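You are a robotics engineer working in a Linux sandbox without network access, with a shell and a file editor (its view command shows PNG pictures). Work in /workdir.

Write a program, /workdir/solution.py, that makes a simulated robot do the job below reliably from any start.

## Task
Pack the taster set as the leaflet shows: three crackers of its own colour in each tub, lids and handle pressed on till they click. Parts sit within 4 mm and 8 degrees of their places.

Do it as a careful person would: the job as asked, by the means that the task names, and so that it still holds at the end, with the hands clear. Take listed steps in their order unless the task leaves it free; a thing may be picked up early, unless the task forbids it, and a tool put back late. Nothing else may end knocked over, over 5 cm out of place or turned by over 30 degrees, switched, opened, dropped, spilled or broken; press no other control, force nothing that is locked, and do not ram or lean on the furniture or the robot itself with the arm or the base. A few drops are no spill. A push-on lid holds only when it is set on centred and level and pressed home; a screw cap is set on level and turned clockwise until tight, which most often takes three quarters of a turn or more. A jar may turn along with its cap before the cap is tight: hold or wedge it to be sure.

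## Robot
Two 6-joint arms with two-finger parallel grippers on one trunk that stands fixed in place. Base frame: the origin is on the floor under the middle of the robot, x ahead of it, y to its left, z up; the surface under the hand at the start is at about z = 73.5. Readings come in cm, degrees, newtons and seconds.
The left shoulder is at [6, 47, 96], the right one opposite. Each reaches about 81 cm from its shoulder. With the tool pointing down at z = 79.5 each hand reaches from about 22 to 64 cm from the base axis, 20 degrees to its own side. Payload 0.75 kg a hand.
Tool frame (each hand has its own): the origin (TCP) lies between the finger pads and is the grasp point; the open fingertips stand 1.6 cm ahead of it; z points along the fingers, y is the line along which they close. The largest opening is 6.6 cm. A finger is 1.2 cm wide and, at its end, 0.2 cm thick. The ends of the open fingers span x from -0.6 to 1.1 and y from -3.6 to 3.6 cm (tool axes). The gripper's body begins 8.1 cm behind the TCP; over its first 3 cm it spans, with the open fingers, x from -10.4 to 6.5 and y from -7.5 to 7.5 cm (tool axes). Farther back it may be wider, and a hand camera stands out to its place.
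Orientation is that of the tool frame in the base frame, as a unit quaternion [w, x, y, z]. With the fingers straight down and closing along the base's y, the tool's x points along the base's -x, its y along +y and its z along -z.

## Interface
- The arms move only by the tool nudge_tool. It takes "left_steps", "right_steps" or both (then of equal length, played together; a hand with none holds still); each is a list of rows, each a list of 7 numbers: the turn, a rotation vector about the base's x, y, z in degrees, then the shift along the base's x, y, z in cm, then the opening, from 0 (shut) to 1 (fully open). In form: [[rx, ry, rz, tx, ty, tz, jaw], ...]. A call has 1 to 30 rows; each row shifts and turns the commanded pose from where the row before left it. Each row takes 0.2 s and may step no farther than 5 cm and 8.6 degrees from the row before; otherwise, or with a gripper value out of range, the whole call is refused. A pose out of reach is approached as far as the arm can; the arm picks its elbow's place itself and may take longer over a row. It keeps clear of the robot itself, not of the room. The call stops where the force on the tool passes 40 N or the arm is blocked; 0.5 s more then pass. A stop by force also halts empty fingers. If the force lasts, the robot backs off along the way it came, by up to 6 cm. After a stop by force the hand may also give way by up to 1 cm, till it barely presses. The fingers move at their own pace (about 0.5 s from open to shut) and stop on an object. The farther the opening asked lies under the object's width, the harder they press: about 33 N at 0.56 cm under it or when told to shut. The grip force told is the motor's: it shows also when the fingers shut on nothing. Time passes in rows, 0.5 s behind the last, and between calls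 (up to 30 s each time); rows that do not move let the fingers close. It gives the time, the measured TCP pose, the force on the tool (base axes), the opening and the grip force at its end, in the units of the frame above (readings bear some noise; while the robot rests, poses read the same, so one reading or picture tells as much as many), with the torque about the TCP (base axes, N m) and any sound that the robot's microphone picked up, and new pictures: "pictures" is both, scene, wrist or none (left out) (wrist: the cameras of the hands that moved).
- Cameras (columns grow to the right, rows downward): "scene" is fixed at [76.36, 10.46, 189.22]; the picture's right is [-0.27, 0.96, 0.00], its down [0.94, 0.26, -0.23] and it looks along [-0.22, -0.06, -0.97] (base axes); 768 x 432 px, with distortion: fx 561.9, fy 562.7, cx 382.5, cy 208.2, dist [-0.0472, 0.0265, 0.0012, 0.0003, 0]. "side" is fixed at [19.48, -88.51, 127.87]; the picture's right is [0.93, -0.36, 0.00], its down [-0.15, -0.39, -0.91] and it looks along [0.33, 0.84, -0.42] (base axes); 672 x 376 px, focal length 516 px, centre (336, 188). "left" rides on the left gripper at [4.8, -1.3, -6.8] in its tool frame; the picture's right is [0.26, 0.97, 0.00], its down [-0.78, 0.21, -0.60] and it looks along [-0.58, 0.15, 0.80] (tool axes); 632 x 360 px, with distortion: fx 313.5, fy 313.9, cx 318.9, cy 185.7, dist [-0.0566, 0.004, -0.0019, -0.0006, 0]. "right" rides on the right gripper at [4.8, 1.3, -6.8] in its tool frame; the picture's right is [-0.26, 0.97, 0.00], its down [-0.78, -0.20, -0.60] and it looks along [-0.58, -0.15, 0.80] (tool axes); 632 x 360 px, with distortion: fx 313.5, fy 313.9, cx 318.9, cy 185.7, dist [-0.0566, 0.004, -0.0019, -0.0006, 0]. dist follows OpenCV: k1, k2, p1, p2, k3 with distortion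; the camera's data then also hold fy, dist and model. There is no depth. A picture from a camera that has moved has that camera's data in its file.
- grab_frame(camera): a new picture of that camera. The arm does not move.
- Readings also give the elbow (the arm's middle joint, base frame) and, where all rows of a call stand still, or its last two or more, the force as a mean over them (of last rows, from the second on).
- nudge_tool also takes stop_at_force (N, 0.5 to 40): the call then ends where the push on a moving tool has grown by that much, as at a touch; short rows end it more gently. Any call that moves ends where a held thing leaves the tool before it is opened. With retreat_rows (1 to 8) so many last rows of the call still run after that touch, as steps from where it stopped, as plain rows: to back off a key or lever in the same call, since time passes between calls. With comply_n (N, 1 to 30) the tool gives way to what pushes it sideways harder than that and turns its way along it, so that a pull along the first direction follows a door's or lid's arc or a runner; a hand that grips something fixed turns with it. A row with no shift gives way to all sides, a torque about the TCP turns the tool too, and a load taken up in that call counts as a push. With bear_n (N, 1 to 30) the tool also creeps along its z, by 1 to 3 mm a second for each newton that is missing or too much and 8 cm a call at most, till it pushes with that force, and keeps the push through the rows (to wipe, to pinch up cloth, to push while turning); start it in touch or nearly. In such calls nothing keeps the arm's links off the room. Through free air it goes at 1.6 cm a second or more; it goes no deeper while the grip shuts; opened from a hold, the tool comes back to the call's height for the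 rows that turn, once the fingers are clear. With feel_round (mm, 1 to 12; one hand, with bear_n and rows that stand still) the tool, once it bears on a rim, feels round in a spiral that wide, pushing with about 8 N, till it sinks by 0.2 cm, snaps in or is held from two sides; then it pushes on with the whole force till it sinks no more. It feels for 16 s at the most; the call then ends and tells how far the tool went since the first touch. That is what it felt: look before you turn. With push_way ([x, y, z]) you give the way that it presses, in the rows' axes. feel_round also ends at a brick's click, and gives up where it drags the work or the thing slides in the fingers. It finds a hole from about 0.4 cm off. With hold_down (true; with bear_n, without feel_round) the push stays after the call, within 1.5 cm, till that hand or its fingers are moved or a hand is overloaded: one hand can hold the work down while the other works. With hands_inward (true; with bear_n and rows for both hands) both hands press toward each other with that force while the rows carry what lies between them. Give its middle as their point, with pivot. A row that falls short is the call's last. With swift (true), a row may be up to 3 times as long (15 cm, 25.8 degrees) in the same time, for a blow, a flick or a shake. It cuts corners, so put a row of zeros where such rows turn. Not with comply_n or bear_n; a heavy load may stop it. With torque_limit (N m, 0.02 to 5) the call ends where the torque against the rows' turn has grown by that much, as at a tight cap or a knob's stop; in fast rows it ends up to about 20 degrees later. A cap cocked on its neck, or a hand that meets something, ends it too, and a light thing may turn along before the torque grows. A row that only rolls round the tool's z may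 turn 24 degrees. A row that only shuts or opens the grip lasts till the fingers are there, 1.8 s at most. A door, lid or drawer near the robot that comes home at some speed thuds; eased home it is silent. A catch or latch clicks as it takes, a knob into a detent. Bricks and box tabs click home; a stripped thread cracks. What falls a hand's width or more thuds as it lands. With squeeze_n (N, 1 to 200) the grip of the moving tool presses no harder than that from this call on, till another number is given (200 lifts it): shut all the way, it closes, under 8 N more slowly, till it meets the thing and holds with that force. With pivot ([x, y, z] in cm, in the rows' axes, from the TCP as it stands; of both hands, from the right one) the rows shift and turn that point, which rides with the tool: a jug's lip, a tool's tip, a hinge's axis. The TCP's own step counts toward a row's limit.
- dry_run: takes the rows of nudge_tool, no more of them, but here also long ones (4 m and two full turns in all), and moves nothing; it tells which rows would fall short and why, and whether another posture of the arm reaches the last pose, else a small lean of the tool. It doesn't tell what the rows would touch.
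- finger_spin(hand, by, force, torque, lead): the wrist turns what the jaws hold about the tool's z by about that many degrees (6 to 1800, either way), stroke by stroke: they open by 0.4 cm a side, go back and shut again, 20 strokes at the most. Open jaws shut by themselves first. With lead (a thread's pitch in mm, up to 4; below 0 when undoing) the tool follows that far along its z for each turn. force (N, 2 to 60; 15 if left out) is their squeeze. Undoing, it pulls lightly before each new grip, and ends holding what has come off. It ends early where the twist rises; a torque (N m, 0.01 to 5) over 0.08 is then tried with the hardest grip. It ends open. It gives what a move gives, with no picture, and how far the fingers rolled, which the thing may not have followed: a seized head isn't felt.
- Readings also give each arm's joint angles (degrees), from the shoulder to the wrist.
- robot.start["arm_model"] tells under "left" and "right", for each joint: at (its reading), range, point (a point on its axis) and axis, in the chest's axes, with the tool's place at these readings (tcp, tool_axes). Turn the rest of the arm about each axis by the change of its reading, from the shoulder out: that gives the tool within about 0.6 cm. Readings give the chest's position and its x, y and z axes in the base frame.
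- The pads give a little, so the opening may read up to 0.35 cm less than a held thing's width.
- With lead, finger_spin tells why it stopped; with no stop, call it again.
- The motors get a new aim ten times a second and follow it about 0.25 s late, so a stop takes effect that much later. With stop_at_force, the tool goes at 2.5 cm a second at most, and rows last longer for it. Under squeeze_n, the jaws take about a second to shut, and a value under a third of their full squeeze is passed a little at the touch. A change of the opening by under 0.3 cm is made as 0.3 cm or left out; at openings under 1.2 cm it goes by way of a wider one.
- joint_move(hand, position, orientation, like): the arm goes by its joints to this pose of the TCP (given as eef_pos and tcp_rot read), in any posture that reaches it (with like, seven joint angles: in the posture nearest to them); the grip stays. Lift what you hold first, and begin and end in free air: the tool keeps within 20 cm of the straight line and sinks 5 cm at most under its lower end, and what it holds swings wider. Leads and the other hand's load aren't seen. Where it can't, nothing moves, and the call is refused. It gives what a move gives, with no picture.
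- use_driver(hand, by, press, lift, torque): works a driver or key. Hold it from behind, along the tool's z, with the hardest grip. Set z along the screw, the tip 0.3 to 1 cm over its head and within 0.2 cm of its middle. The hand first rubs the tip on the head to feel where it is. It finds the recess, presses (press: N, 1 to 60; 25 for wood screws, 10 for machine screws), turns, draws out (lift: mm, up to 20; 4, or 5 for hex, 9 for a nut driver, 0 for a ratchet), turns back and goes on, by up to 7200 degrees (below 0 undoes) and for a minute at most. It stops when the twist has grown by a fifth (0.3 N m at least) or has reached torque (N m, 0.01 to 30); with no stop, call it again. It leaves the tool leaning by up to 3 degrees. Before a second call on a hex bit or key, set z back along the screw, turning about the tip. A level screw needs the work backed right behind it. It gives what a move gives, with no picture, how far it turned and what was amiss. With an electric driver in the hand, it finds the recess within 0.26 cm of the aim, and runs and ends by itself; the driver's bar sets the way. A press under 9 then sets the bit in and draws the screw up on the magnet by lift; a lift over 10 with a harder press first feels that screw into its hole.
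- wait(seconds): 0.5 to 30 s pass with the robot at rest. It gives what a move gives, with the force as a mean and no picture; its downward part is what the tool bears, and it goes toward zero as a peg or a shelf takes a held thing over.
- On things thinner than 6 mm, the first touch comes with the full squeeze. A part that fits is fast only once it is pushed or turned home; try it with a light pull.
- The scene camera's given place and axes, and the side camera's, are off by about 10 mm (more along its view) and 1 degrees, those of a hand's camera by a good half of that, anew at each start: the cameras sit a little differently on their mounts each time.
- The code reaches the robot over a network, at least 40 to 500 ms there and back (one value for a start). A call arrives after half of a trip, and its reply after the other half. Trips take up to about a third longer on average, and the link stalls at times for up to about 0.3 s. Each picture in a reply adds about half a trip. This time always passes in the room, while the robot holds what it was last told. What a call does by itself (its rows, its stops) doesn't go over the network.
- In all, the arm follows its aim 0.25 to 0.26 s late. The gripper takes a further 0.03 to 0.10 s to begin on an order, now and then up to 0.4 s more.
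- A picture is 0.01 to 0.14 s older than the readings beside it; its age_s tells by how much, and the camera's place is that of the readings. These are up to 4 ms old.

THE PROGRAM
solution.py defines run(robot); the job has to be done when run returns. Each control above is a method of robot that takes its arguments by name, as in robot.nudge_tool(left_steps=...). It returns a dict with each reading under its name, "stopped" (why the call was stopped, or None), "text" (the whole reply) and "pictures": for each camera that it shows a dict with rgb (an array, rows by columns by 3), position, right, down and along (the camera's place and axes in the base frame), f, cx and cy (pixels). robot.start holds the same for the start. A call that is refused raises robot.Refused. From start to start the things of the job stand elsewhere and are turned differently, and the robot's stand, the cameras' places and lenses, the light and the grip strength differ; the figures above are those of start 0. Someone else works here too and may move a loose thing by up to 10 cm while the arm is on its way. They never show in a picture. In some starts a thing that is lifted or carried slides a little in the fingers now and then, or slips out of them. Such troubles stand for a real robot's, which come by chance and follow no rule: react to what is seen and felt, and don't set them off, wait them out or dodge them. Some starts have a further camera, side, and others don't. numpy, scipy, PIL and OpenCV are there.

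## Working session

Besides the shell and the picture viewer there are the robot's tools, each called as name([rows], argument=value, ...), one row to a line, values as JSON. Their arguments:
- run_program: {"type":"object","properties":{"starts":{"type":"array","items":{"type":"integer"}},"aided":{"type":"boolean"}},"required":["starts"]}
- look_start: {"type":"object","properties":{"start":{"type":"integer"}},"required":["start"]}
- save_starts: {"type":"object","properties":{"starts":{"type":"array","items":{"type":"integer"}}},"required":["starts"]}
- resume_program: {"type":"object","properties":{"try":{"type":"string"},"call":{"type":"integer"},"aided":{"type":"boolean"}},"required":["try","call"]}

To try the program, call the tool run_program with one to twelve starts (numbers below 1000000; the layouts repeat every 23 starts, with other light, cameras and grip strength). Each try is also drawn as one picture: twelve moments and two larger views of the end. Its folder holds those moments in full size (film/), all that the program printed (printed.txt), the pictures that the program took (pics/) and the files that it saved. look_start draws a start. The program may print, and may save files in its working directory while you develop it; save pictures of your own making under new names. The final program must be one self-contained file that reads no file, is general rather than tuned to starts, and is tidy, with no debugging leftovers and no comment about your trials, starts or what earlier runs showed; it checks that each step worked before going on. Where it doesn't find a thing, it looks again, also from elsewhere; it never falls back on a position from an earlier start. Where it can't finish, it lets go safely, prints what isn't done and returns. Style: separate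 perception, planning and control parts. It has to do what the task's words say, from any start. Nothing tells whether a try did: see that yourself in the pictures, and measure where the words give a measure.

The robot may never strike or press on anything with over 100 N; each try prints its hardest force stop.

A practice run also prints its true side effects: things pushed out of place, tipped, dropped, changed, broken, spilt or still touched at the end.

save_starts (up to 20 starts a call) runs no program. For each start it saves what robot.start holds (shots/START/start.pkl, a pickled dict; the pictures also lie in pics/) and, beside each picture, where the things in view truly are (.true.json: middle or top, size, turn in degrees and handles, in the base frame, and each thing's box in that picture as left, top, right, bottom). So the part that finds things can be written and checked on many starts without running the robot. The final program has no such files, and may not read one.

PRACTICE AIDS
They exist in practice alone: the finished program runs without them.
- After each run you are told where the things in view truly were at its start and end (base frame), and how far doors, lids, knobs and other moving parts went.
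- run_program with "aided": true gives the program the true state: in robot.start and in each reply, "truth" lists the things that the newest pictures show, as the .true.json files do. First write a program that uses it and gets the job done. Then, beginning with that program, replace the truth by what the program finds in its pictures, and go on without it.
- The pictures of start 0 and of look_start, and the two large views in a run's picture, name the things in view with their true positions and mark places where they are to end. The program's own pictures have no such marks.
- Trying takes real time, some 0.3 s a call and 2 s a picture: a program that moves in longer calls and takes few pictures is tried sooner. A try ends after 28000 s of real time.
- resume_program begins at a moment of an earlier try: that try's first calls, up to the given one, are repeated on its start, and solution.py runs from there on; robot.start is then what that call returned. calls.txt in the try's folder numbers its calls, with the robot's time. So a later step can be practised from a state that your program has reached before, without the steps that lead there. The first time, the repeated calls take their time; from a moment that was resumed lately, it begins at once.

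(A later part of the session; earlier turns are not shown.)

```bash
cd /workdir && ls && ls src dev && wc -l src/*.py && cat src/20_perception.py
```

```text
__pycache__
dev
pics
runs
shots
solution.py
src
src_old1
src_old2
src_old3
src_old4
src_old5
src_old6
start0
v
dev:
base.py
c1.py
c2.py
c3.py
car.json
carba.py
carfit.py
col.py
cp.py
e1.py
e2.py
e3.py
e4.py
e5.py
e6.py
ed.py
errfit.py
fing.pkl
fing.py
fr2.py
fr3.py
fr4.py
fric.py
gba.pkl
gba.py
gba2.pkl
gba2.py
gba3.py
harness.py
ho.py
hook14.py
job.py
kin.py
kp.py
lg.py
m11.pkl
mk.py
mont.py
nv.py
pf.py
plot.py
poses.pkl
rp.py
show.py
sv.py
t1.py
t10.py
t11.py
t12.py
t13.py
t14.py
t15.py
t16.py
t2.py
t3.py
t4.py
t40.py
t41.py
t5.py
t6.py
t7.py
t8.py
t9.py
tr.py
u1.py
u10.py
u2.py
u3.py
u4.py
u5.py
u6.py
u7.py
u8.py
u9.py
vis.py
x1.py
x10.py
x11.py
x12.py
x13.py
x14.py
x2.py
x3.py
x4.py
x5.py
x6.py
x7.py
x8.py
x9.py
xbase.py

src:
10_geometry.py
20_perception.py
30_planning.py
40_control.py
50_job.py
   260 src/10_geometry.py
   782 src/20_perception.py
   421 src/30_planning.py
   208 src/40_control.py
   491 src/50_job.py
  2162 total


# ======================================================================================
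# Perception: pictures, edge fits, calibration and finding the parts
# ======================================================================================

HUES = {"green": (85, 155), "orange": (13, 31), "red": (-9, 12), "pink": (-50, -10), "wood": (22, 44),
        "table": (65, 200)}
TINTS = {"green": (-0.75, 0.45, -0.5), "orange": (0.75, -0.05, -0.7), "red": (0.8, -0.5, -0.3),
         "pink": (0.65, -0.75, 0.1), "dark": (-0.58, -0.58, -0.58), "clear": (0.55, 0.3, 0.75),
         "green band": (-0.77, 0.1, -0.63), "orange band": (0.2, -0.4, -0.89), "red band": (0.25, -0.77, -0.58)}


def sample(image, pixels):
    """Bilinear samples of an image at an array of (column, row) pairs."""
    pixels = np.asarray(pixels, np.float32)
    grid = pixels.reshape(-1, pixels.shape[-2], 2)
    out = cv2.remap(image, grid[..., 0], grid[..., 1], cv2.INTER_LINEAR, borderMode=cv2.BORDER_REPLICATE)
    return out.reshape(pixels.shape[:-1] + image.shape[2:])


def told_camera(picture):
    """The camera's pose as the robot tells it."""
    u, _, vt = np.linalg.svd(np.array([picture["right"], picture["down"], picture["along"]], float).T)
    return pose(picture["position"], u @ vt)


class View:
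    """A picture with its lens, the camera's pose and a map of what the robot itself hides."""

    def __init__(self, picture, frame):
        self.rgb = np.asarray(picture["rgb"], np.float32)
        self.height, self.width = self.rgb.shape[:2]
        self.focal = np.array([picture["f"], picture.get("fy", picture["f"])])
        self.centre = np.array([picture["cx"], picture["cy"]])
        self.lens = np.array(picture.get("dist", np.zeros(5)), float)
        self.frame = frame
        self.hue, self.saturation, self.value = cv2.split(
            cv2.cvtColor(cv2.GaussianBlur(self.rgb, (0, 0), 0.8) / 255, cv2.COLOR_RGB2HSV))
        self.hue[self.hue > 240] -= 360
        self.hidden = np.zeros(self.value.shape, np.uint8)

    @property
    def eye(self):
        return self.frame[:3, 3]

    def pixels(self, local):
        """Where points given in the camera's own axes show in the picture."""
        depth = np.maximum(local[..., 2], 1e-2)
        x, y = local[..., 0] / depth, local[..., 1] / depth
        k1, k2, p1, p2, k3 = self.lens
        r2 = np.minimum(x * x + y * y, 3.0)
        gain = 1 + r2 * (k1 + r2 * (k2 + r2 * k3))
        return np.stack([x * gain + 2 * p1 * x * y + p2 * (r2 + 2 * x * x),
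                         y * gain + p1 * (r2 + 2 * y * y) + 2 * p2 * x * y], -1) * self.focal + self.centre

    def project(self, points):
        return self.pixels((np.asarray(points) - self.eye) @ self.frame[:3, :3])

    def within(self, pixels, margin=0):
        return np.all((pixels > margin) & (pixels < [self.width - 1 - margin, self.height - 1 - margin]), -1)

    def clear(self, pixels):
        return self.within(pixels) & (sample(self.hidden, pixels) == 0)

    def purity(self, colour):
        """The saturation where the picture has a colour, and zero elsewhere."""
        low, high = HUES[colour]
        return self.saturation * ((self.hue > low) & (self.hue < high) & (self.value > 0.1))

    def coloured(self, colour, least=0.36):
        return (self.purity(colour) > least).astype(np.float32)

    def hide_robot(self, breadth):
        """Marks black patches at least `breadth` pixels across as hidden."""
        black = ((self.value < 0.27) & (self.saturation * self.value < 0.06)).astype(np.uint8)
        self.hidden |= cv2.morphologyEx(black, cv2.MORPH_OPEN, np.ones((breadth, breadth), np.uint8))

    def hide(self, points):
        """Marks what lies behind a solid with these corners as hidden."""
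        hull = cv2.convexHull(np.round(self.project(points)).astype(np.int32))
        cv2.fillConvexPoly(self.hidden, hull, 1)


class WristView(View):
    """A hand camera's picture; its pose follows the arm's calibration."""

    def __init__(self, reply, model):
        super().__init__(reply["pictures"][model.side], None)
        self.model = model
        self.q = read_joints(reply, model.side)
        self.opening = reply[model.side + "_gripper_width"]
        self.refresh()
        for side in (-1, 1):
            tip = np.array([TIP_FRONT, self.opening / 2, TIP_Z])
            outer, back = tip + [0, TIP_THICKNESS, 0], tip + [TIP_BACK - TIP_FRONT, 0, 0]
            corners = np.array([outer + 6 * OUTER_EDGE, outer + 3 * OUTER_EDGE, outer, tip, back,
                                back + 3 * INNER_EDGE, back + 6.5 * INNER_EDGE]) * [1, side, 1]
            outline = self.project(apply(self.tool, corners))
            below = [[outline[-1, 0], 2000], [outline[0, 0] + side * 600, 2000], outline[0] + [side * 600, 0]]
            cv2.fillPoly(self.hidden, [np.round(np.vstack([outline, below])).astype(np.int32)], 1)
        self.hidden = cv2.dilate(self.hidden, np.ones((5, 5), np.uint8))

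    def refresh(self):
        self.tool = self.model.true_pose(self.q)
        self.frame = self.tool @ self.model.mount


# ---- Fitting a part's edges to pictures ----

class Edges:
    """Points along edges of a part, in its own frame.

    `tint` is the way the colour changes on crossing the edge toward `inside`; without it any
    change counts.  With `width` the points lie on a line of that width and tint instead.  A
    `shaded` part is told from what is behind it by its colour alone, however dark that is.
    """

    def __init__(self, points, tangents, keep=slice(None), tint=None, inside=(0, 0, 0), width=0.0, shaded=False):
        self.points, self.tangents = points[keep], tangents[keep]
        self.inside = np.broadcast_to(np.asarray(inside, float), points.shape)[keep]
        self.tint, self.width, self.shaded = tint, width, shaded


def circle(radius, z, count, x=0.0):
    angle = (np.arange(count) + 0.5) * 2 * np.pi / count
    out = np.c_[np.cos(angle), np.sin(angle), np.zeros(count)]
    return radius * out + [x, 0, z], np.cross(UP, out)


def segment(start, end, count):
    start, end = np.asarray(start, float), np.asarray(end, float)
    return start + np.outer((np.arange(count) + 0.5) / count, end - start), np.tile(unit(end - start), (count, 1))


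def joined(pieces):
    return tuple(np.vstack(part) for part in zip(*pieces))


def faces_eye(points, tangents, eye):
    """Whether the upright wall under a counter-clockwise edge is turned toward the eye."""
    return np.sum((eye - points) * np.cross(tangents, UP), 1) > 0


def behind_wall(points, eye, x, inner, outer, low, high):
    """Whether an upright tube at (x, 0) lies between each point and the eye."""
    rays = eye - points
    along = (np.linspace(low, high, 12) - points[:, 2:]) / rays[:, 2:]
    radius = np.hypot(points[:, :1] + along * rays[:, :1] - x, points[:, 1:2] + along * rays[:, 1:2])
    ahead = along > 1e-3
    return (np.where(ahead, radius, np.inf).min(1) < outer) & (np.where(ahead, radius, -np.inf).max(1) > inner)


def find_edges(view, frame, edges, reach):
    """Looks across each edge point, `reach` pixels either way.

    Returns the points that were found, their pixels, the normals there and their weights, and the
    number of points that were open to view.
    """
    nothing = np.zeros((0, 3)), np.zeros((0, 2)), np.zeros((0, 2)), np.zeros(0), 0
    if not len(edges.points):
        return nothing
    world = apply(frame, edges.points)
    pixels = view.project(world)
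    tangent = unit(view.project(apply(frame, edges.points + 0.01 * edges.tangents)) - pixels)
    normal = tangent[:, ::-1] * [-1, 1]
    inward = view.project(apply(frame, edges.points + 0.02 * (edges.inside - edges.points))) - pixels
    normal *= np.where(np.sum(normal * inward, 1) < 0, -1, 1)[:, None]
    ends = pixels[:, None] + np.linspace(-1, 1, 5)[:, None] * normal[:, None] * min(reach, 6)
    seen = view.clear(ends).all(1)
    if not seen.any():
        return nothing
    points, pixels, tangent, normal = edges.points[seen], pixels[seen], tangent[seen], normal[seen]

    flank = 3
    if edges.width:
        flank += int(round(edges.width * view.focal[0] / np.linalg.norm(world.mean(0) - view.eye))) + 1
    offsets = np.arange(-2 * reach - flank, 2 * reach + flank + 1) / 2
    line = pixels[:, None] + offsets[:, None] * normal[:, None]
    image = view.rgb
    if edges.shaded:
        solid = cv2.morphologyEx(view.purity(edges.tint), cv2.MORPH_CLOSE, np.ones((5, 5), np.uint8))
        image = np.clip(solid, 0.3, 0.65)[..., None] * np.float32(TINTS[edges.tint]) * 200
    profile = sum(sample(image, line + along * tangent[:, None]) for along in (-1, 0, 1)) / 3

    def at(shift):
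        return profile[:, flank + shift:len(offsets) - flank + shift]

    if edges.width:
        middle = (at(-1) + at(0) + at(1)) / 3
        sides = np.stack([middle - at(-flank), middle - at(flank)]) @ TINTS[edges.tint]
        strength = 2 * sides.mean(0) + 2 * sides.min(0)
    else:
        change = at(2) + at(1) - at(-1) - at(-2)
        strength = np.linalg.norm(change, axis=-1) if edges.tint is None else change @ TINTS[edges.tint]
    offsets = offsets[flank:-flank]
    peak = (strength[:, 1:-1] >= strength[:, :-2]) & (strength[:, 1:-1] >= strength[:, 2:])
    best = np.argmax(peak * strength[:, 1:-1] * np.exp(-0.4 * (offsets[1:-1] / reach) ** 2), 1)
    rows = np.arange(len(points))
    before, top, after = (strength[rows, best + k] for k in range(3))
    offset = offsets[best + 1] + 0.25 * np.clip((before - after) / np.minimum(before - 2 * top + after, -1e-6), -1, 1)
    found = peak[rows, best] & (top > 12)
    return (points[found], (pixels + offset[:, None] * normal)[found], normal[found],
            np.clip(top[found] / 50, 0, 1), len(points))


class Fit:
    """A fitted pose, what the edges alone tell of it, and how many edge points agree with it."""

    def __init__(self, frame, information, agreeing, open_to_view):
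        self.frame, self.information, self.agreeing = frame, information, agreeing
        self.share = agreeing / max(open_to_view, 1)

    def good(self, points, share):
        return self.agreeing >= points and self.share >= share


FREE = np.r_[[3.0] * 3, [0.2] * 3]
UPRIGHT = np.array([3.0, 3.0, 0.2, 1e-5, 1e-5, 0.2])


def fit_edges(views, guess, outline, spread, reaches=(8, 5, 3, 2)):
    """Moves a part from `guess` till its edges match the views.

    `outline(eye)` lists the edges seen from a point of the part's frame; `spread` says how far
    the guess may be off in each of the six ways.
    """
    frame, prior = guess, np.diag(1 / np.square(spread))
    for reach in reaches:
        marks = [(view, *find_edges(view, frame, edges, reach))
                 for view in views for edges in outline(apply(inverse(frame), view.eye))]
        open_to_view = sum(mark[-1] for mark in marks)
        marks = [mark for mark in marks if len(mark[1])]
        if not marks:
            return Fit(frame, np.zeros((6, 6)), 0, open_to_view)
        weight = np.concatenate([mark[4] for mark in marks])

        def misses(candidate):
            return np.concatenate([np.sum((view.project(apply(candidate, points)) - pixels) * normals, 1)
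                                   for view, points, pixels, normals, _, _ in marks])

        miss = misses(frame)
        slope = np.stack([(misses(nudged(frame, step)) - miss) / 1e-4 for step in np.eye(6) * 1e-4], 1)
        off, step = difference(frame, guess), np.zeros(6)
        for scale in np.geomspace(reach, max(reach / 5, 0.5), 8):
            robust = weight / (1 + ((miss + slope @ step) / scale) ** 2)
            information = (slope.T * robust) @ slope / max(reach / 2, 1.0) ** 2
            pull = (slope.T * robust) @ miss / max(reach / 2, 1.0) ** 2
            step = -np.linalg.solve(information + prior, pull + prior @ off)
        frame = nudged(frame, step)
    return Fit(frame, information, int(np.sum(np.abs(misses(frame)) < 0.6 * reaches[-1])), open_to_view)


def finger_edges(opening):
    pieces = []
    for side in (-1, 1):
        flip = np.array([1, side, 1])
        front = np.array([TIP_FRONT, opening / 2 + 0.015, TIP_Z])
        back, outer = front + [TIP_BACK - TIP_FRONT, 0, 0], front + [0, TIP_THICKNESS, 0]
        lines = ((outer + 0.15 * OUTER_EDGE, outer + 4 * OUTER_EDGE, 30),
                 (0.85 * front + 0.15 * back, 0.15 * front + 0.85 * back, 10),
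                 (back + 0.15 * INNER_EDGE, back + 5 * INNER_EDGE, 30))
        pieces.append(Edges(*joined(segment(a * flip, b * flip, n) for a, b, n in lines), tint="dark",
                            inside=(0, side * (opening / 2 + 0.5), -0.5)))
    return pieces


def carrier_edges(eye, filled=()):
    """The carrier's edges in sight of the eye, with tubs standing in the `filled` sockets."""
    length, width, top = PLATE
    corners = [(-length, -width), (length, -width), (length, width), (-length, width)]
    pieces = []
    for k in range(4):
        points, tangents = segment(corners[k] + (top,), corners[(k + 1) % 4] + (top,), (50, 16)[k % 2])
        patched = (k == 0) & (np.abs((points[:, 0] + 3.6) % 7.2 - 3.6) < 2.2) & (np.abs(points[:, 0]) < 10)
        keep = ~patched & ~faces_eye(points, tangents, eye)
        pieces.append((points[keep], tangents[keep]))
    rim = joined(pieces)
    pieces = []
    for colour, x in SOCKET_X.items():
        pieces += [circle(RING_OUTER, RING_TOP, 32, x), segment((x - 2, -3.18, top), (x + 2, -3.18, top), 10)]
        pieces += [segment((x + end, -3.2, top), (x + end, -4.1, top), 4) for end in (-2.01, 2.01)]
        if colour not in filled:
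            pieces += [circle(RING_INNER, RING_TOP, 32, x), circle(DISC_RADIUS, top, 40, x)]
    for x in (-BOSS_X, BOSS_X):
        pieces += [circle(BOSS_OUTER, BOSS_TOP, 12, x), circle(BOSS_INNER, BOSS_TOP, 10, x)]

    def in_sight(points):
        hidden = np.zeros(len(points), bool)
        for colour, x in SOCKET_X.items():
            hidden |= behind_wall(points, eye, x, RING_INNER - 0.1, RING_OUTER + 0.1, top, RING_TOP - 0.01)
< truncated lines 412-604 >
...   total, seen = (cv2.filter2D(image, -1, stencil, borderType=cv2.BORDER_CONSTANT) for image in (layer, self.seen))
        return total / np.maximum(seen, 0.65)

    def best(self, score, yaw=0.0):
        cell = np.unravel_index(np.argmax(np.where(self.inside, score, -9)), score.shape)
        return float(score[cell]), standing(*self.points[cell][:2], yaw)


def first(pair):
    return pair[0]


def any_of(results):
    """The first of some results that is not None."""
    return next((result for result in results if result is not None), None)


def search_carrier(views, area, last=None):
    """The score (up to 1) and pose of the best match for the carrier, headed much like `last` if given."""
    headings = np.arange(0, 360, 4) * DEG if last is None else heading(last) + np.arange(-48, 49, 4) * DEG
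    flat = TableMap(views, TABLE + PLATE[2], area, 16, 0.4)
    pink = flat.share("pink", 0.28)
    discs = {colour: flat.mean(flat.share(colour) - 0.5 * pink, np.hypot(*flat.stencil(1.6)) < 1.6) for colour in COLOURS}
    matches = []
    for yaw in headings:
        along, across = flat.stencil(15.5, yaw)
        beyond = np.maximum(np.abs(along) - PLATE[0], np.abs(across) - PLATE[1])
        sockets = np.min([np.hypot(along - x, across) for x in SOCKET_X.values()], 0) < RING_INNER
        score = 0.75 * (flat.mean(pink, (beyond < 0) & ~sockets) - flat.mean(pink, (beyond > 0.4) & (beyond < 2)))
        for colour, x in SOCKET_X.items():
            cells = np.round(np.array([np.cos(yaw), np.sin(yaw)]) * x / flat.cell).astype(int)
            score += np.roll(discs[colour], -cells, (0, 1)) / 12
        matches.append(flat.best(score, yaw))
    return max(matches, key=first)


def search_stand(views, area):
    """The score and pose of the best match for the handle's stand; its x points to the left."""
    flat = TableMap(views, TABLE + STAND[2], area, 16, 0.4)
    wood = flat.share("wood")
    matches = []
    for yaw in np.arange(0, 180, 4) * DEG:
        along, across = flat.stencil(15.5, yaw)
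        beyond = np.maximum(np.abs(along) - STAND[0], np.abs(across) - STAND[1])
        matches.append(flat.best(flat.mean(wood, beyond < 0) - flat.mean(wood, (beyond > 0.4) & (beyond < 2)), yaw))
    return max(matches, key=first)


# A round part shows its colour at a height, between two radii, and none of it beyond a third.
Look = namedtuple("Look", "height inner outer blank least_score edges reaches")
LOOKS = {"tub": Look(5.55, 2.2, 2.75, 3.8, 0.05, tub_edges, (16, 10, 6, 3, 2)),
         "lid": Look(0.8, 0.0, 2.6, 3.8, 0.55, lid_edges, (16, 10, 6, 3, 2)),
         "cracker": Look(1.2, 0.0, 1.3, 2.2, 0.45, cracker_edges, (14, 10, 7, 5))}
HANDLE_REACHES = (16, 10, 6, 3, 2)


class Part:
    """A thing on the table; `frame` is where it was last seen."""

    def __init__(self, kind, colour):
        self.kind, self.colour, self.frame = kind, colour, None
        self.shape = np.array(SHAPES[kind])
        self.radius, self.height = self.shape[:, 1:].max(0)
        self.packed, self.failures = False, 0

    def __str__(self):
        return f"{self.colour} {self.kind}"

    def fit(self, views, guess, spread):
        if self.kind == "handle":
            return fit_edges(views, guess, handle_edges, spread, HANDLE_REACHES)
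        look = LOOKS[self.kind]
        return fit_edges(views, guess, partial(look.edges, colour=self.colour), spread, look.reaches)

    def corners(self):
        """Points round the part's outside, in its own frame."""
        return np.vstack([circle(radius, z, 12, x)[0] for x, radius, top in self.shape for z in (0, top / 2, top)])


def search_parts(views, kind, colour, area):
    """Poses of what looks like a part of this kind and colour, the best match first."""
    look = LOOKS[kind]
    flat = TableMap(views, TABLE + look.height, area, 5, 0.25)
    layer = flat.banded(colour) if kind == "tub" else flat.share(colour)
    radius = np.hypot(*flat.stencil(look.blank + 0.7))
    score = flat.mean(layer, (radius >= look.inner) & (radius < look.outer))
    score -= 1.5 * flat.mean(layer, (radius > look.blank) & (radius < look.blank + 0.7))
    if look.inner:
        score -= flat.mean(layer, radius < 1.2)
    score = cv2.GaussianBlur(score, (0, 0), 0.8)
    matches = []
    while len(matches) < 8 and flat.best(score)[0] > look.least_score:
        matches.append(flat.best(score)[1])
        score[np.linalg.norm(flat.points[..., :2] - matches[-1][:2, 3], axis=-1) < look.blank + 0.5] = -9
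    return matches


def floor_under(view, frame):
    """The height of what a cracker lies on, told by the colour round it: table, carrier or tray."""
    ring = view.project(apply(standing(*frame[:2, 3]), circle(2.3, 0.4, 24)[0]))
    ring = ring[view.clear(ring)]
    if len(ring):
        for colour, least, z in (("table", 0.05, TABLE), ("pink", 0.28, TABLE + PLATE[2])):
            if sample(view.coloured(colour, least), ring).mean() > 0.5:
                return z
    return TRAY_FLOOR


def confirm(views, part, guess):
    """The exact pose of a part that stands near the guess, if one of the nearest views shows it."""
    middle = apply(guess, circle(part.radius, part.height, 12)[0])
    showing = [view for view in views if view.clear(view.project(middle)).mean() > 0.4]
    for view in sorted(showing, key=lambda view: np.linalg.norm(view.eye - guess[:3, 3]))[:3]:
        spread = UPRIGHT
        if part.kind == "cracker":
            guess, spread = standing(*guess[:2, 3], z=floor_under(view, guess)), np.r_[1, 1, 0.06, 1e-5, 1e-5, 1e-5]
        fit = part.fit([view], guess, spread)
        if fit.good(50 if part.kind == "tub" else 18, 0.55) and gap(fit.frame, guess) < 2.5:
            return fit.frame
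    return None


def locate_carrier(view, guess, filled):
    """The carrier's fit in a view, if it lies within about a hand's width of the guess.

    Its rounded edges look soft from close by, so fewer of them need agree if it is just where it was.
    """
    edges = partial(carrier_edges, filled=filled)
    fit = fit_edges([view], guess, edges, np.r_[[0.5] * 3, [1.5 * DEG] * 3])
    if not fit.good(40, 0.8):
        match = search_carrier([view], around(guess, 13), guess if filled else None)[1]
        fit = max(fit, fit_edges([view], match, edges, FREE, (12, 8, 5, 3, 2, 2)), key=lambda fit: fit.share)
    return fit if fit.good(40, 0.42 if gap(fit.frame, guess) < 0.5 else 0.65) else None


def locate_held(views, part, tool, held):
    """A part's pose in the frame of the tool that holds it; it may have slid or turned since `held`."""
    if part.kind == "cracker":
        fit = part.fit(views, tool @ held, np.r_[0.5, 0.5, 0.08, [3 * DEG] * 3])
        return inverse(tool) @ fit.frame if fit.good(8, 0.6) else held
    shift, twist, points, sure = {"tub": (1.0, 8, 30, 0.75), "lid": (1.0, 3, 30, 0.75), "handle": (0.6, 2, 60, 0.65)}[part.kind]
    spread = np.r_[[shift] * 3, [twist * DEG] * 3]
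    fit = part.fit(views, tool @ held, spread)
    if not fit.good(points, sure):
        pad = pose((PAD_X, 0, TIP_Z - 0.5))
        slips = [pad @ pose((x, 0, z), about_y(angle * DEG)) @ inverse(pad)
                 for x, z, angle in itertools.product((0, -0.7, 0.7), (0, 0.7), range(-42, 43, 7))]
        other = max((part.fit(views, tool @ slip @ held, spread) for slip in slips), key=lambda fit: fit.agreeing)
        if other.agreeing > 1.15 * fit.agreeing:
            fit = other
    return inverse(tool) @ fit.frame if fit.good(points, 0.5) else None


def locate_seated(view, tub, socket):
    """The pose of a tub that stands in its socket, where it has a little play."""
    fit = tub.fit([view], socket, np.r_[0.4, 0.4, 0.06, [0.7 * DEG] * 3])
    return fit.frame if fit.good(40, 0.55) and gap(fit.frame, socket) < 0.9 else None


def locate_on_tub(view, lid, tub):
    """The pose of a lid that lies on a tub standing at `tub`, be it askew."""
    fit = lid.fit([view], tub @ LID_ON_TUB, np.r_[0.5, 0.5, 0.15, [2 * DEG] * 3])
    top = view.project(apply(fit.frame, np.vstack([circle(radius, LID_HEIGHT, 16)[0] for radius in (0.8, 1.6, 2.4)])))
    top = top[view.clear(top)]
    covered = len(top) > 16 and sample(view.coloured(lid.colour), top).mean() > 0.6
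    return fit.frame if covered and fit.good(20, 0.45) and gap(fit.frame, tub) < 1.5 else None


def locate_standing_handle(views, guess, sunk):
    """The pose of the handle, whose legs stand `sunk` deep in holes and may lean in them."""
    edges = partial(handle_edges, sunk=sunk)
    fit = fit_edges(views, guess, edges, UPRIGHT, HANDLE_REACHES)
    if not fit.good(60, 0.6):
        leaning = [guess @ pose(axes=turn([lean * DEG, 0, 0])) for lean in range(-30, 31, 6)]
        fit = max((fit_edges(views, frame, edges, np.r_[1, 1, 0.2, [3 * DEG] * 3], HANDLE_REACHES) for frame in leaning),
                  key=lambda fit: fit.agreeing)
    return fit.frame if fit.good(60, 0.48) else None


def locate_over_carrier(views, tools, bench, held):
    """The carrier's pose, and the handle's in the tool that held it while the views were taken.

    Each camera is first set right by the carrier, so that the two agree far better than either
    agrees with the arms.
    """
    edges = partial(carrier_edges, filled=COLOURS)
    fit = fit_edges(views, bench.carrier.frame, edges, np.r_[0.5, 0.5, 0.03, 1e-4, 1e-4, 0.02])
    if not fit.good(100, 0.65):
        return None, None
    for view, tool in zip(views, tools):
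        own = fit_edges([view], fit.frame, edges, np.r_[[0.08] * 3, [0.15 * DEG] * 3], (4, 3, 2))
        view.frame = inverse(tool) @ fit.frame @ inverse(own.frame) @ view.frame
    return fit.frame, locate_held(views, bench.handle, np.eye(4), held)


class Bench:
    """What is known of the things on the table."""

    def __init__(self):
        self.carrier, self.handle, self.stand = Part("carrier", "pink"), Part("handle", "pink"), Part("stand", "wood")
        self.tubs = {colour: Part("tub", colour) for colour in COLOURS}
        self.lids = {colour: Part("lid", colour) for colour in COLOURS}
        self.crackers = [Part("cracker", colour) for _ in range(3) for colour in COLOURS]
        self.clutter = None

    @property
    def parts(self):
        return [*self.tubs.values(), *self.crackers, *self.lids.values()]

    @property
    def things(self):
        return [thing for thing in (self.carrier, self.handle, self.stand, *self.parts) if thing.frame is not None]

    @property
    def loose(self):
        return [part for part in self.parts if part.frame is not None and not part.packed]

    @property
    def complete(self):
        """Whether the place of every thing is known."""
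        return self.stand.frame is not None and all(part.frame is not None for part in self.parts)

    @property
    def filled(self):
        return [colour for colour, tub in self.tubs.items() if tub.packed]

    def socket(self, colour):
        return self.carrier.frame @ pose((SOCKET_X[colour], 0, PLATE[2]))

    def moving_with(self, thing):
        """A thing and, if it is the carrier, all that is packed in it."""
        return [other for other in self.things if other is thing or other.packed and thing is self.carrier]

    def move(self, thing, frame):
        for other in self.moving_with(thing):
            if other is not thing:
                other.frame = frame @ inverse(thing.frame) @ other.frame
        thing.frame = frame

    def could_be(self, part, frame):
        """Whether a match is in reach, and not a piece of the carrier, the stand, the leaflet or another part."""
        if min(gap(frame, pose(shoulder)) for shoulder in SHOULDER.values()) > FARTHEST:
            return False
        x, y, _ = np.abs(apply(inverse(self.carrier.frame), frame[:3, 3]))
        if part.kind == "cracker":
            taken = min(np.hypot(x - at, y) for at in SOCKET_X.values()) < RING_OUTER + 0.6
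        else:
            taken = x < PLATE[0] and y < PLATE[1]
        if self.stand.frame is not None:
            along, ahead, _ = apply(inverse(self.stand.frame), frame[:3, 3])
            taken |= abs(along) < STAND[0] and ahead < STAND[1]
        return not taken and all(other is part or gap(other.frame, frame) > other.radius + 1 for other in self.loose)

    def pick_out(self, views, part, matches):
        """The pose of the first match that turns out to be the part."""
        return any_of(confirm(views, part, match) for match in matches if self.could_be(part, match))

    def find_again(self, view, part):
        """The pose of a loose part in a close view, at or round its last place."""
        if part.kind == "lid" and part.frame[2, 3] > TABLE + TUB_HEIGHT / 2:
            return locate_on_tub(view, part, self.tubs[part.colour].frame)
        matches = search_parts([view], part.kind, part.colour, around(part.frame, 12))
        return self.pick_out([view], part, sorted(matches, key=partial(gap, part.frame)) + [part.frame])

    def check_sockets(self, views):
        """Notes which tubs stand in their sockets.  Gives the poses of the lids that lie loose on them."""
        laid = {}
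        for colour in COLOURS:
            tub, lid, socket = self.tubs[colour], self.lids[colour], self.socket(colour)
            if tub.packed and not lid.packed:
                laid[lid] = any_of(locate_on_tub(view, lid, socket) for view in views)
            if laid.get(lid) is None and not lid.packed:
                tub.frame = any_of(locate_seated(view, tub, socket) for view in views)
                tub.packed = tub.frame is not None
        return {lid: frame for lid, frame in laid.items() if frame is not None}

    def take_stock(self, views, known):
        """Enters the loose things, from `known` poses or the views, and maps what else covers the table."""
        score, stand = search_stand(views, WORK_AREA)
        if score > 0.5:
            self.stand.frame = stand
            if self.handle.frame is None:
                self.handle.frame = raised(stand, HANDLE_IN_STAND)
        for part in self.parts:
            if not part.packed:
                part.frame = known.get(part)
        missing = [part for part in self.parts if part.frame is None]
        matches = {key: search_parts(views, *key, WORK_AREA) for key in {(part.kind, part.colour) for part in missing}}
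        for part in sorted(missing, key=lambda part: -part.radius):
            part.frame = self.pick_out(views, part, matches[part.kind, part.colour])
        for view in views:
            view.hide_robot(17)
        flat = TableMap(views, TABLE + 0.3, WORK_AREA, 0, 1.5)
        cells = flat.points[(flat.share("table", 0.05) < 0.35) & (flat.seen > 0)]
        keep = (np.abs(apply(inverse(self.carrier.frame), cells))[:, :2] - PLATE[:2]).max(1) > 3
        for part in self.parts:
            if part.frame is not None and part.kind != "cracker":
                keep &= np.linalg.norm(cells[:, :2] - part.frame[:2, 3], axis=1) > part.radius + part.height + 1
        self.clutter = cells[keep]
```

```bash
cd /workdir && sed -n 228,470p src/20_perception.py
```

```text
    frame, prior = guess, np.diag(1 / np.square(spread))
    for reach in reaches:
        marks = [(view, *find_edges(view, frame, edges, reach))
                 for view in views for edges in outline(apply(inverse(frame), view.eye))]
        open_to_view = sum(mark[-1] for mark in marks)
        marks = [mark for mark in marks if len(mark[1])]
        if not marks:
            return Fit(frame, np.zeros((6, 6)), 0, open_to_view)
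        weight = np.concatenate([mark[4] for mark in marks])

        def misses(candidate):
            return np.concatenate([np.sum((view.project(apply(candidate, points)) - pixels) * normals, 1)
                                   for view, points, pixels, normals, _, _ in marks])

        miss = misses(frame)
        slope = np.stack([(misses(nudged(frame, step)) - miss) / 1e-4 for step in np.eye(6) * 1e-4], 1)
        off, step = difference(frame, guess), np.zeros(6)
        for scale in np.geomspace(reach, max(reach / 5, 0.5), 8):
            robust = weight / (1 + ((miss + slope @ step) / scale) ** 2)
            information = (slope.T * robust) @ slope / max(reach / 2, 1.0) ** 2
            pull = (slope.T * robust) @ miss / max(reach / 2, 1.0) ** 2
            step = -np.linalg.solve(information + prior, pull + prior @ off)
        frame = nudged(frame, step)
    return Fit(frame, information, int(np.sum(np.abs(misses(frame)) < 0.6 * reaches[-1])), open_to_view)


def finger_edges(opening):
    pieces = []
    for side in (-1, 1):
        flip = np.array([1, side, 1])
        front = np.array([TIP_FRONT, opening / 2 + 0.015, TIP_Z])
        back, outer = front + [TIP_BACK - TIP_FRONT, 0, 0], front + [0, TIP_THICKNESS, 0]
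        lines = ((outer + 0.15 * OUTER_EDGE, outer + 4 * OUTER_EDGE, 30),
                 (0.85 * front + 0.15 * back, 0.15 * front + 0.85 * back, 10),
                 (back + 0.15 * INNER_EDGE, back + 5 * INNER_EDGE, 30))
        pieces.append(Edges(*joined(segment(a * flip, b * flip, n) for a, b, n in lines), tint="dark",
                            inside=(0, side * (opening / 2 + 0.5), -0.5)))
    return pieces


def carrier_edges(eye, filled=()):
    """The carrier's edges in sight of the eye, with tubs standing in the `filled` sockets."""
    length, width, top = PLATE
    corners = [(-length, -width), (length, -width), (length, width), (-length, width)]
    pieces = []
    for k in range(4):
        points, tangents = segment(corners[k] + (top,), corners[(k + 1) % 4] + (top,), (50, 16)[k % 2])
        patched = (k == 0) & (np.abs((points[:, 0] + 3.6) % 7.2 - 3.6) < 2.2) & (np.abs(points[:, 0]) < 10)
        keep = ~patched & ~faces_eye(points, tangents, eye)
        pieces.append((points[keep], tangents[keep]))
    rim = joined(pieces)
    pieces = []
    for colour, x in SOCKET_X.items():
        pieces += [circle(RING_OUTER, RING_TOP, 32, x), segment((x - 2, -3.18, top), (x + 2, -3.18, top), 10)]
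        pieces += [segment((x + end, -3.2, top), (x + end, -4.1, top), 4) for end in (-2.01, 2.01)]
        if colour not in filled:
            pieces += [circle(RING_INNER, RING_TOP, 32, x), circle(DISC_RADIUS, top, 40, x)]
    for x in (-BOSS_X, BOSS_X):
        pieces += [circle(BOSS_OUTER, BOSS_TOP, 12, x), circle(BOSS_INNER, BOSS_TOP, 10, x)]

    def in_sight(points):
        hidden = np.zeros(len(points), bool)
        for colour, x in SOCKET_X.items():
            hidden |= behind_wall(points, eye, x, RING_INNER - 0.1, RING_OUTER + 0.1, top, RING_TOP - 0.01)
            if colour in filled:
                hidden |= behind_wall(points, eye, x, 0, TUB_RADIUS + 0.2, RING_TOP, TUB_HEIGHT + 1.2)
        for x in (-BOSS_X, BOSS_X):
            hidden |= behind_wall(points, eye, x, 0, BOSS_OUTER + 0.1, top, BOSS_TOP - 0.01)
        return ~hidden

    details = joined(pieces)
    return [Edges(*rim, in_sight(rim[0]), "pink"), Edges(*details, in_sight(details[0]))]


def lid_edges(eye, colour):
    """The lid's outline: of each of its two rims, the part that lies beyond the other."""
    pieces = []
    for radius, z, way in ((LID_RADIUS - 0.035, LID_HEIGHT, 1), (LID_RADIUS, 0, -1)):
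        points, tangents = circle(radius, z, 72)
        keep = faces_eye(points, tangents, eye) != (way * (eye[2] - z) > 0)
        pieces.append((points[keep], tangents[keep]))
    return [Edges(*joined(pieces), tint=colour, inside=(0, 0, LID_HEIGHT / 2))]


def tub_edges(eye, colour):
    """The bright rim and both edges of the band, which also shows through the wall."""
    pieces = [Edges(*circle(*TUB_RIM, 72), tint="clear", width=0.12)]
    for (radius, z), way in zip(TUB_BAND, (1, -1)):
        points, tangents = circle(radius, z, 60)
        breadth = np.sum(unit(eye - points) * np.cross(tangents, UP), 1)
        pieces.append(Edges(points, tangents, np.abs(breadth) > 0.15, colour + " band", points + way * UP))
    return pieces


def cracker_edges(eye, colour):
    points = np.vstack([circle(radius, z, 48)[0] for radius, z in CRACKER_PROFILE])
    middle = UP * CRACKER_HEIGHT / 2
    ray = unit(middle - eye)
    across = unit(np.cross(ray, [0.6, 0.8, 0]))
    outward = circle(1, 0, 40)[0][:, :2] @ [across, np.cross(ray, across)]
    flat = (points - eye) / ((points - eye) @ ray)[:, None]
    return [Edges(points[np.argmax(flat @ outward.T, 0)], np.cross(ray, outward), tint=colour, inside=middle, shaded=True)]


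def handle_edges(eye, sunk=0.0):
    """The handle's outline, without the lowest `sunk` cm of its legs."""
    length, half_width, half_height = HANDLE_GRIP
    angle = (np.arange(8) + 0.5) * np.pi / 16
    x, z = BOSS_X - HANDLE_BEND, HANDLE_HEIGHT - HANDLE_BEND
    pieces = []
    for end in (-1, 1):
        pieces += [segment((end * BOSS_X, 0, sunk + 0.5), (end * BOSS_X, 0, z), 24),
                   segment((end * x, 0, HANDLE_HEIGHT), (end * (length + 0.5), 0, HANDLE_HEIGHT), 12),
                   (np.c_[end * (x + HANDLE_BEND * np.cos(angle)), 0 * angle, z + HANDLE_BEND * np.sin(angle)],
                    np.c_[-end * np.sin(angle), 0 * angle, np.cos(angle)])]
    middle, tangents = joined(pieces)
    across = unit(np.cross(tangents, eye - middle)) * HANDLE_RADIUS
    pieces = [Edges(middle + way * across, tangents, tint="pink", inside=middle) for way in (-1, 1)]
    middle, tangents = segment((0.4 - length, 0, HANDLE_HEIGHT), (length - 0.4, 0, HANDLE_HEIGHT), 20)
    across = unit(np.cross(tangents, eye - middle))
    corner = np.sign(across) * [0, half_width - GRIP_CORNER, half_height - GRIP_CORNER] + GRIP_CORNER * across
    return pieces + [Edges(middle + way * corner, tangents, tint="pink", inside=middle) for way in (-1, 1)]


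def stand_edges(eye):
    length, width, top = STAND
    corners = [(-length, -width, top), (length, -width, top), (length, width, top), (-length, width, top)]
    points, tangents = joined(segment(corners[k], corners[(k + 1) % 4], (40, 10)[k % 2]) for k in range(4))
    points[faces_eye(points, tangents, eye), 2] = 0.16
    return [Edges(points, tangents, tint="orange", inside=(0, 0, top / 2))]


# ---- Calibration ----

def find_mount(reply, side):
    """The hand camera's pose in the tool's frame, from the outlines of the open fingers."""
    picture = reply["pictures"][side]
    told = inverse(forward(side, read_joints(reply, side))) @ told_camera(picture)
    view = View(picture, told)
    edges = finger_edges(reply[side + "_gripper_width"])
    dark = cv2.GaussianBlur((view.value < 0.28).astype(np.float32), (0, 0), 3)
    shifts = np.array(list(itertools.product(np.arange(-1.8, 1.81, 0.2), repeat=3)))
    score = 0
    for finger in edges:
        inward = unit(np.cross(finger.tangents, finger.points - view.eye)) * 0.15
        inward *= np.sign(np.sum(inward * (finger.inside - finger.points), 1))[:, None]
        for way in (1, -1):
            score = score + way * sample(dark, view.project(finger.points + way * inward + shifts[:, None])).sum(1)
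    view.frame = shifted(told, -shifts[np.argmax(score)])
    fit = fit_edges([view], np.eye(4), lambda eye: edges, np.r_[[0.6] * 3, [0.6 * DEG] * 3], (12, 8, 4, 2, 2))
    return inverse(fit.frame) @ view.frame if fit.good(70, 0.6) else None


class Calibration:
    """Learns the arms' joint offsets and flex from pictures of the carrier lying on the table."""

    OFFSET_SPREAD = np.array([1.0, 1.0, 1.0, 2.5, 2.5, 2.5]) * DEG
    FLEX_SPREAD = np.array([1e-3, 0.04, 0.08, 0.35, 0.3, 1e-3]) * DEG
    WOBBLE = np.r_[[0.03] * 3, [0.1 * DEG] * 3]

    def __init__(self, models):
        self.models = models
        self.places = []
        self.sightings = []

    @property
    def carrier(self):
        return standing(*self.places[-1])

    def add(self, view, fit):
        """Takes in a sighting.  One that is farther off than the arm can be wrong is of a new place."""
        doubt = 1.0 if sum(sighting[0] is view.model for sighting in self.sightings) > 2 else 3.5
        if (not self.places or gap(fit.frame, self.carrier) > 1.5 * doubt
                or abs(wrap(heading(fit.frame) - heading(self.carrier))) > 3.5 * DEG * doubt):
            self.places.append(np.r_[fit.frame[:2, 3], heading(fit.frame)])
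        covariance = np.linalg.inv(fit.information / 6 + np.diag(1 / FREE ** 2)) + np.diag(self.WOBBLE ** 2)
        self.sightings.append((view.model, view.q, inverse(view.frame) @ fit.frame, len(self.places) - 1,
                               np.linalg.cholesky(np.linalg.inv(covariance)).T))
        self.solve()

    def solve(self):
        models = list(self.models.values())

        def misses(x):
            for model, values in zip(models, x[:24].reshape(2, 12)):
                model.offsets = values[:6] * self.OFFSET_SPREAD
                model.flex = values[6:] * self.FLEX_SPREAD
            places = [standing(*place) for place in x[24:].reshape(-1, 3)]
            return np.concatenate([x[:24]] + [
                weights @ difference(model.true_pose(q) @ model.mount @ seen, places[place])
                for model, q, seen, place, weights in self.sightings])

        x = np.concatenate([np.r_[model.offsets / self.OFFSET_SPREAD, model.flex / self.FLEX_SPREAD]
                            for model in models] + self.places)
        for _ in range(2):
            miss = misses(x)
            slope = np.stack([(misses(x + step) - miss) / 1e-5 for step in np.eye(len(x)) * 1e-5], 1)
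            weight = np.ones(len(miss))
            for _ in range(8):
                step = -np.linalg.solve((slope.T * weight) @ slope + 1e-6 * np.eye(len(x)), (slope.T * weight) @ miss)
                weight[24:] = 1 / np.hypot(1, (miss + slope @ step)[24:] / 2)
            x = x + step
        self.places = list(x[24:].reshape(-1, 3))
        return misses(x)[24:].reshape(-1, 6)


# ---- Searching the table ----

WORK_AREA = (np.array([18.0, -62.0]), np.array([84.0, 62.0]))
FARTHEST = 77.0


def around(frame, distance):
    return frame[:2, 3] - distance, frame[:2, 3] + distance


class TableMap:
    """Views laid flat onto a level plane, as a grid of cells over an area and a border round it."""

    def __init__(self, views, z, area, border, cell):
        self.views, self.cell = views, cell
        x, y = np.meshgrid(*(np.arange(low - border, high + border, cell) for low, high in zip(*area)), indexing="ij")
        self.points = np.stack([x, y, np.full(x.shape, z)], -1)
        self.inside = np.all((self.points[..., :2] > area[0]) & (self.points[..., :2] < area[1]), -1)
        self.pixels = [view.project(self.points) for view in views]
        self.weights = []
        for view, pixels in zip(views, self.pixels):
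            distance = np.linalg.norm(self.points - view.eye, axis=-1)
            self.weights.append((view.clear(pixels) & (view.eye[2] - z > 0.2 * distance)) / distance ** 4)
        self.seen = (sum(self.weights) > 0).astype(np.float32)

    def share(self, colour, least=0.36):
        """How much of each cell shows a colour, with the nearer views counting more."""
        shown = sum(sample(view.coloured(colour, least), pixels) * weight
                    for view, pixels, weight in zip(self.views, self.pixels, self.weights))
        return (shown / (sum(self.weights) + 1e-20)).astype(np.float32)

    def banded(self, colour):
        """How much more of a colour each cell shows than the places above and below it."""
        total, weights = 0, 1e-20
        for view, pixels, weight in zip(self.views, self.pixels, self.weights):
            vivid = np.clip((view.purity(colour) - 0.2) / 0.3, 0, 1)
            beside = np.maximum(*(sample(vivid, view.project(self.points + UP * rise)) for rise in (-1.3, 1.3)))
```

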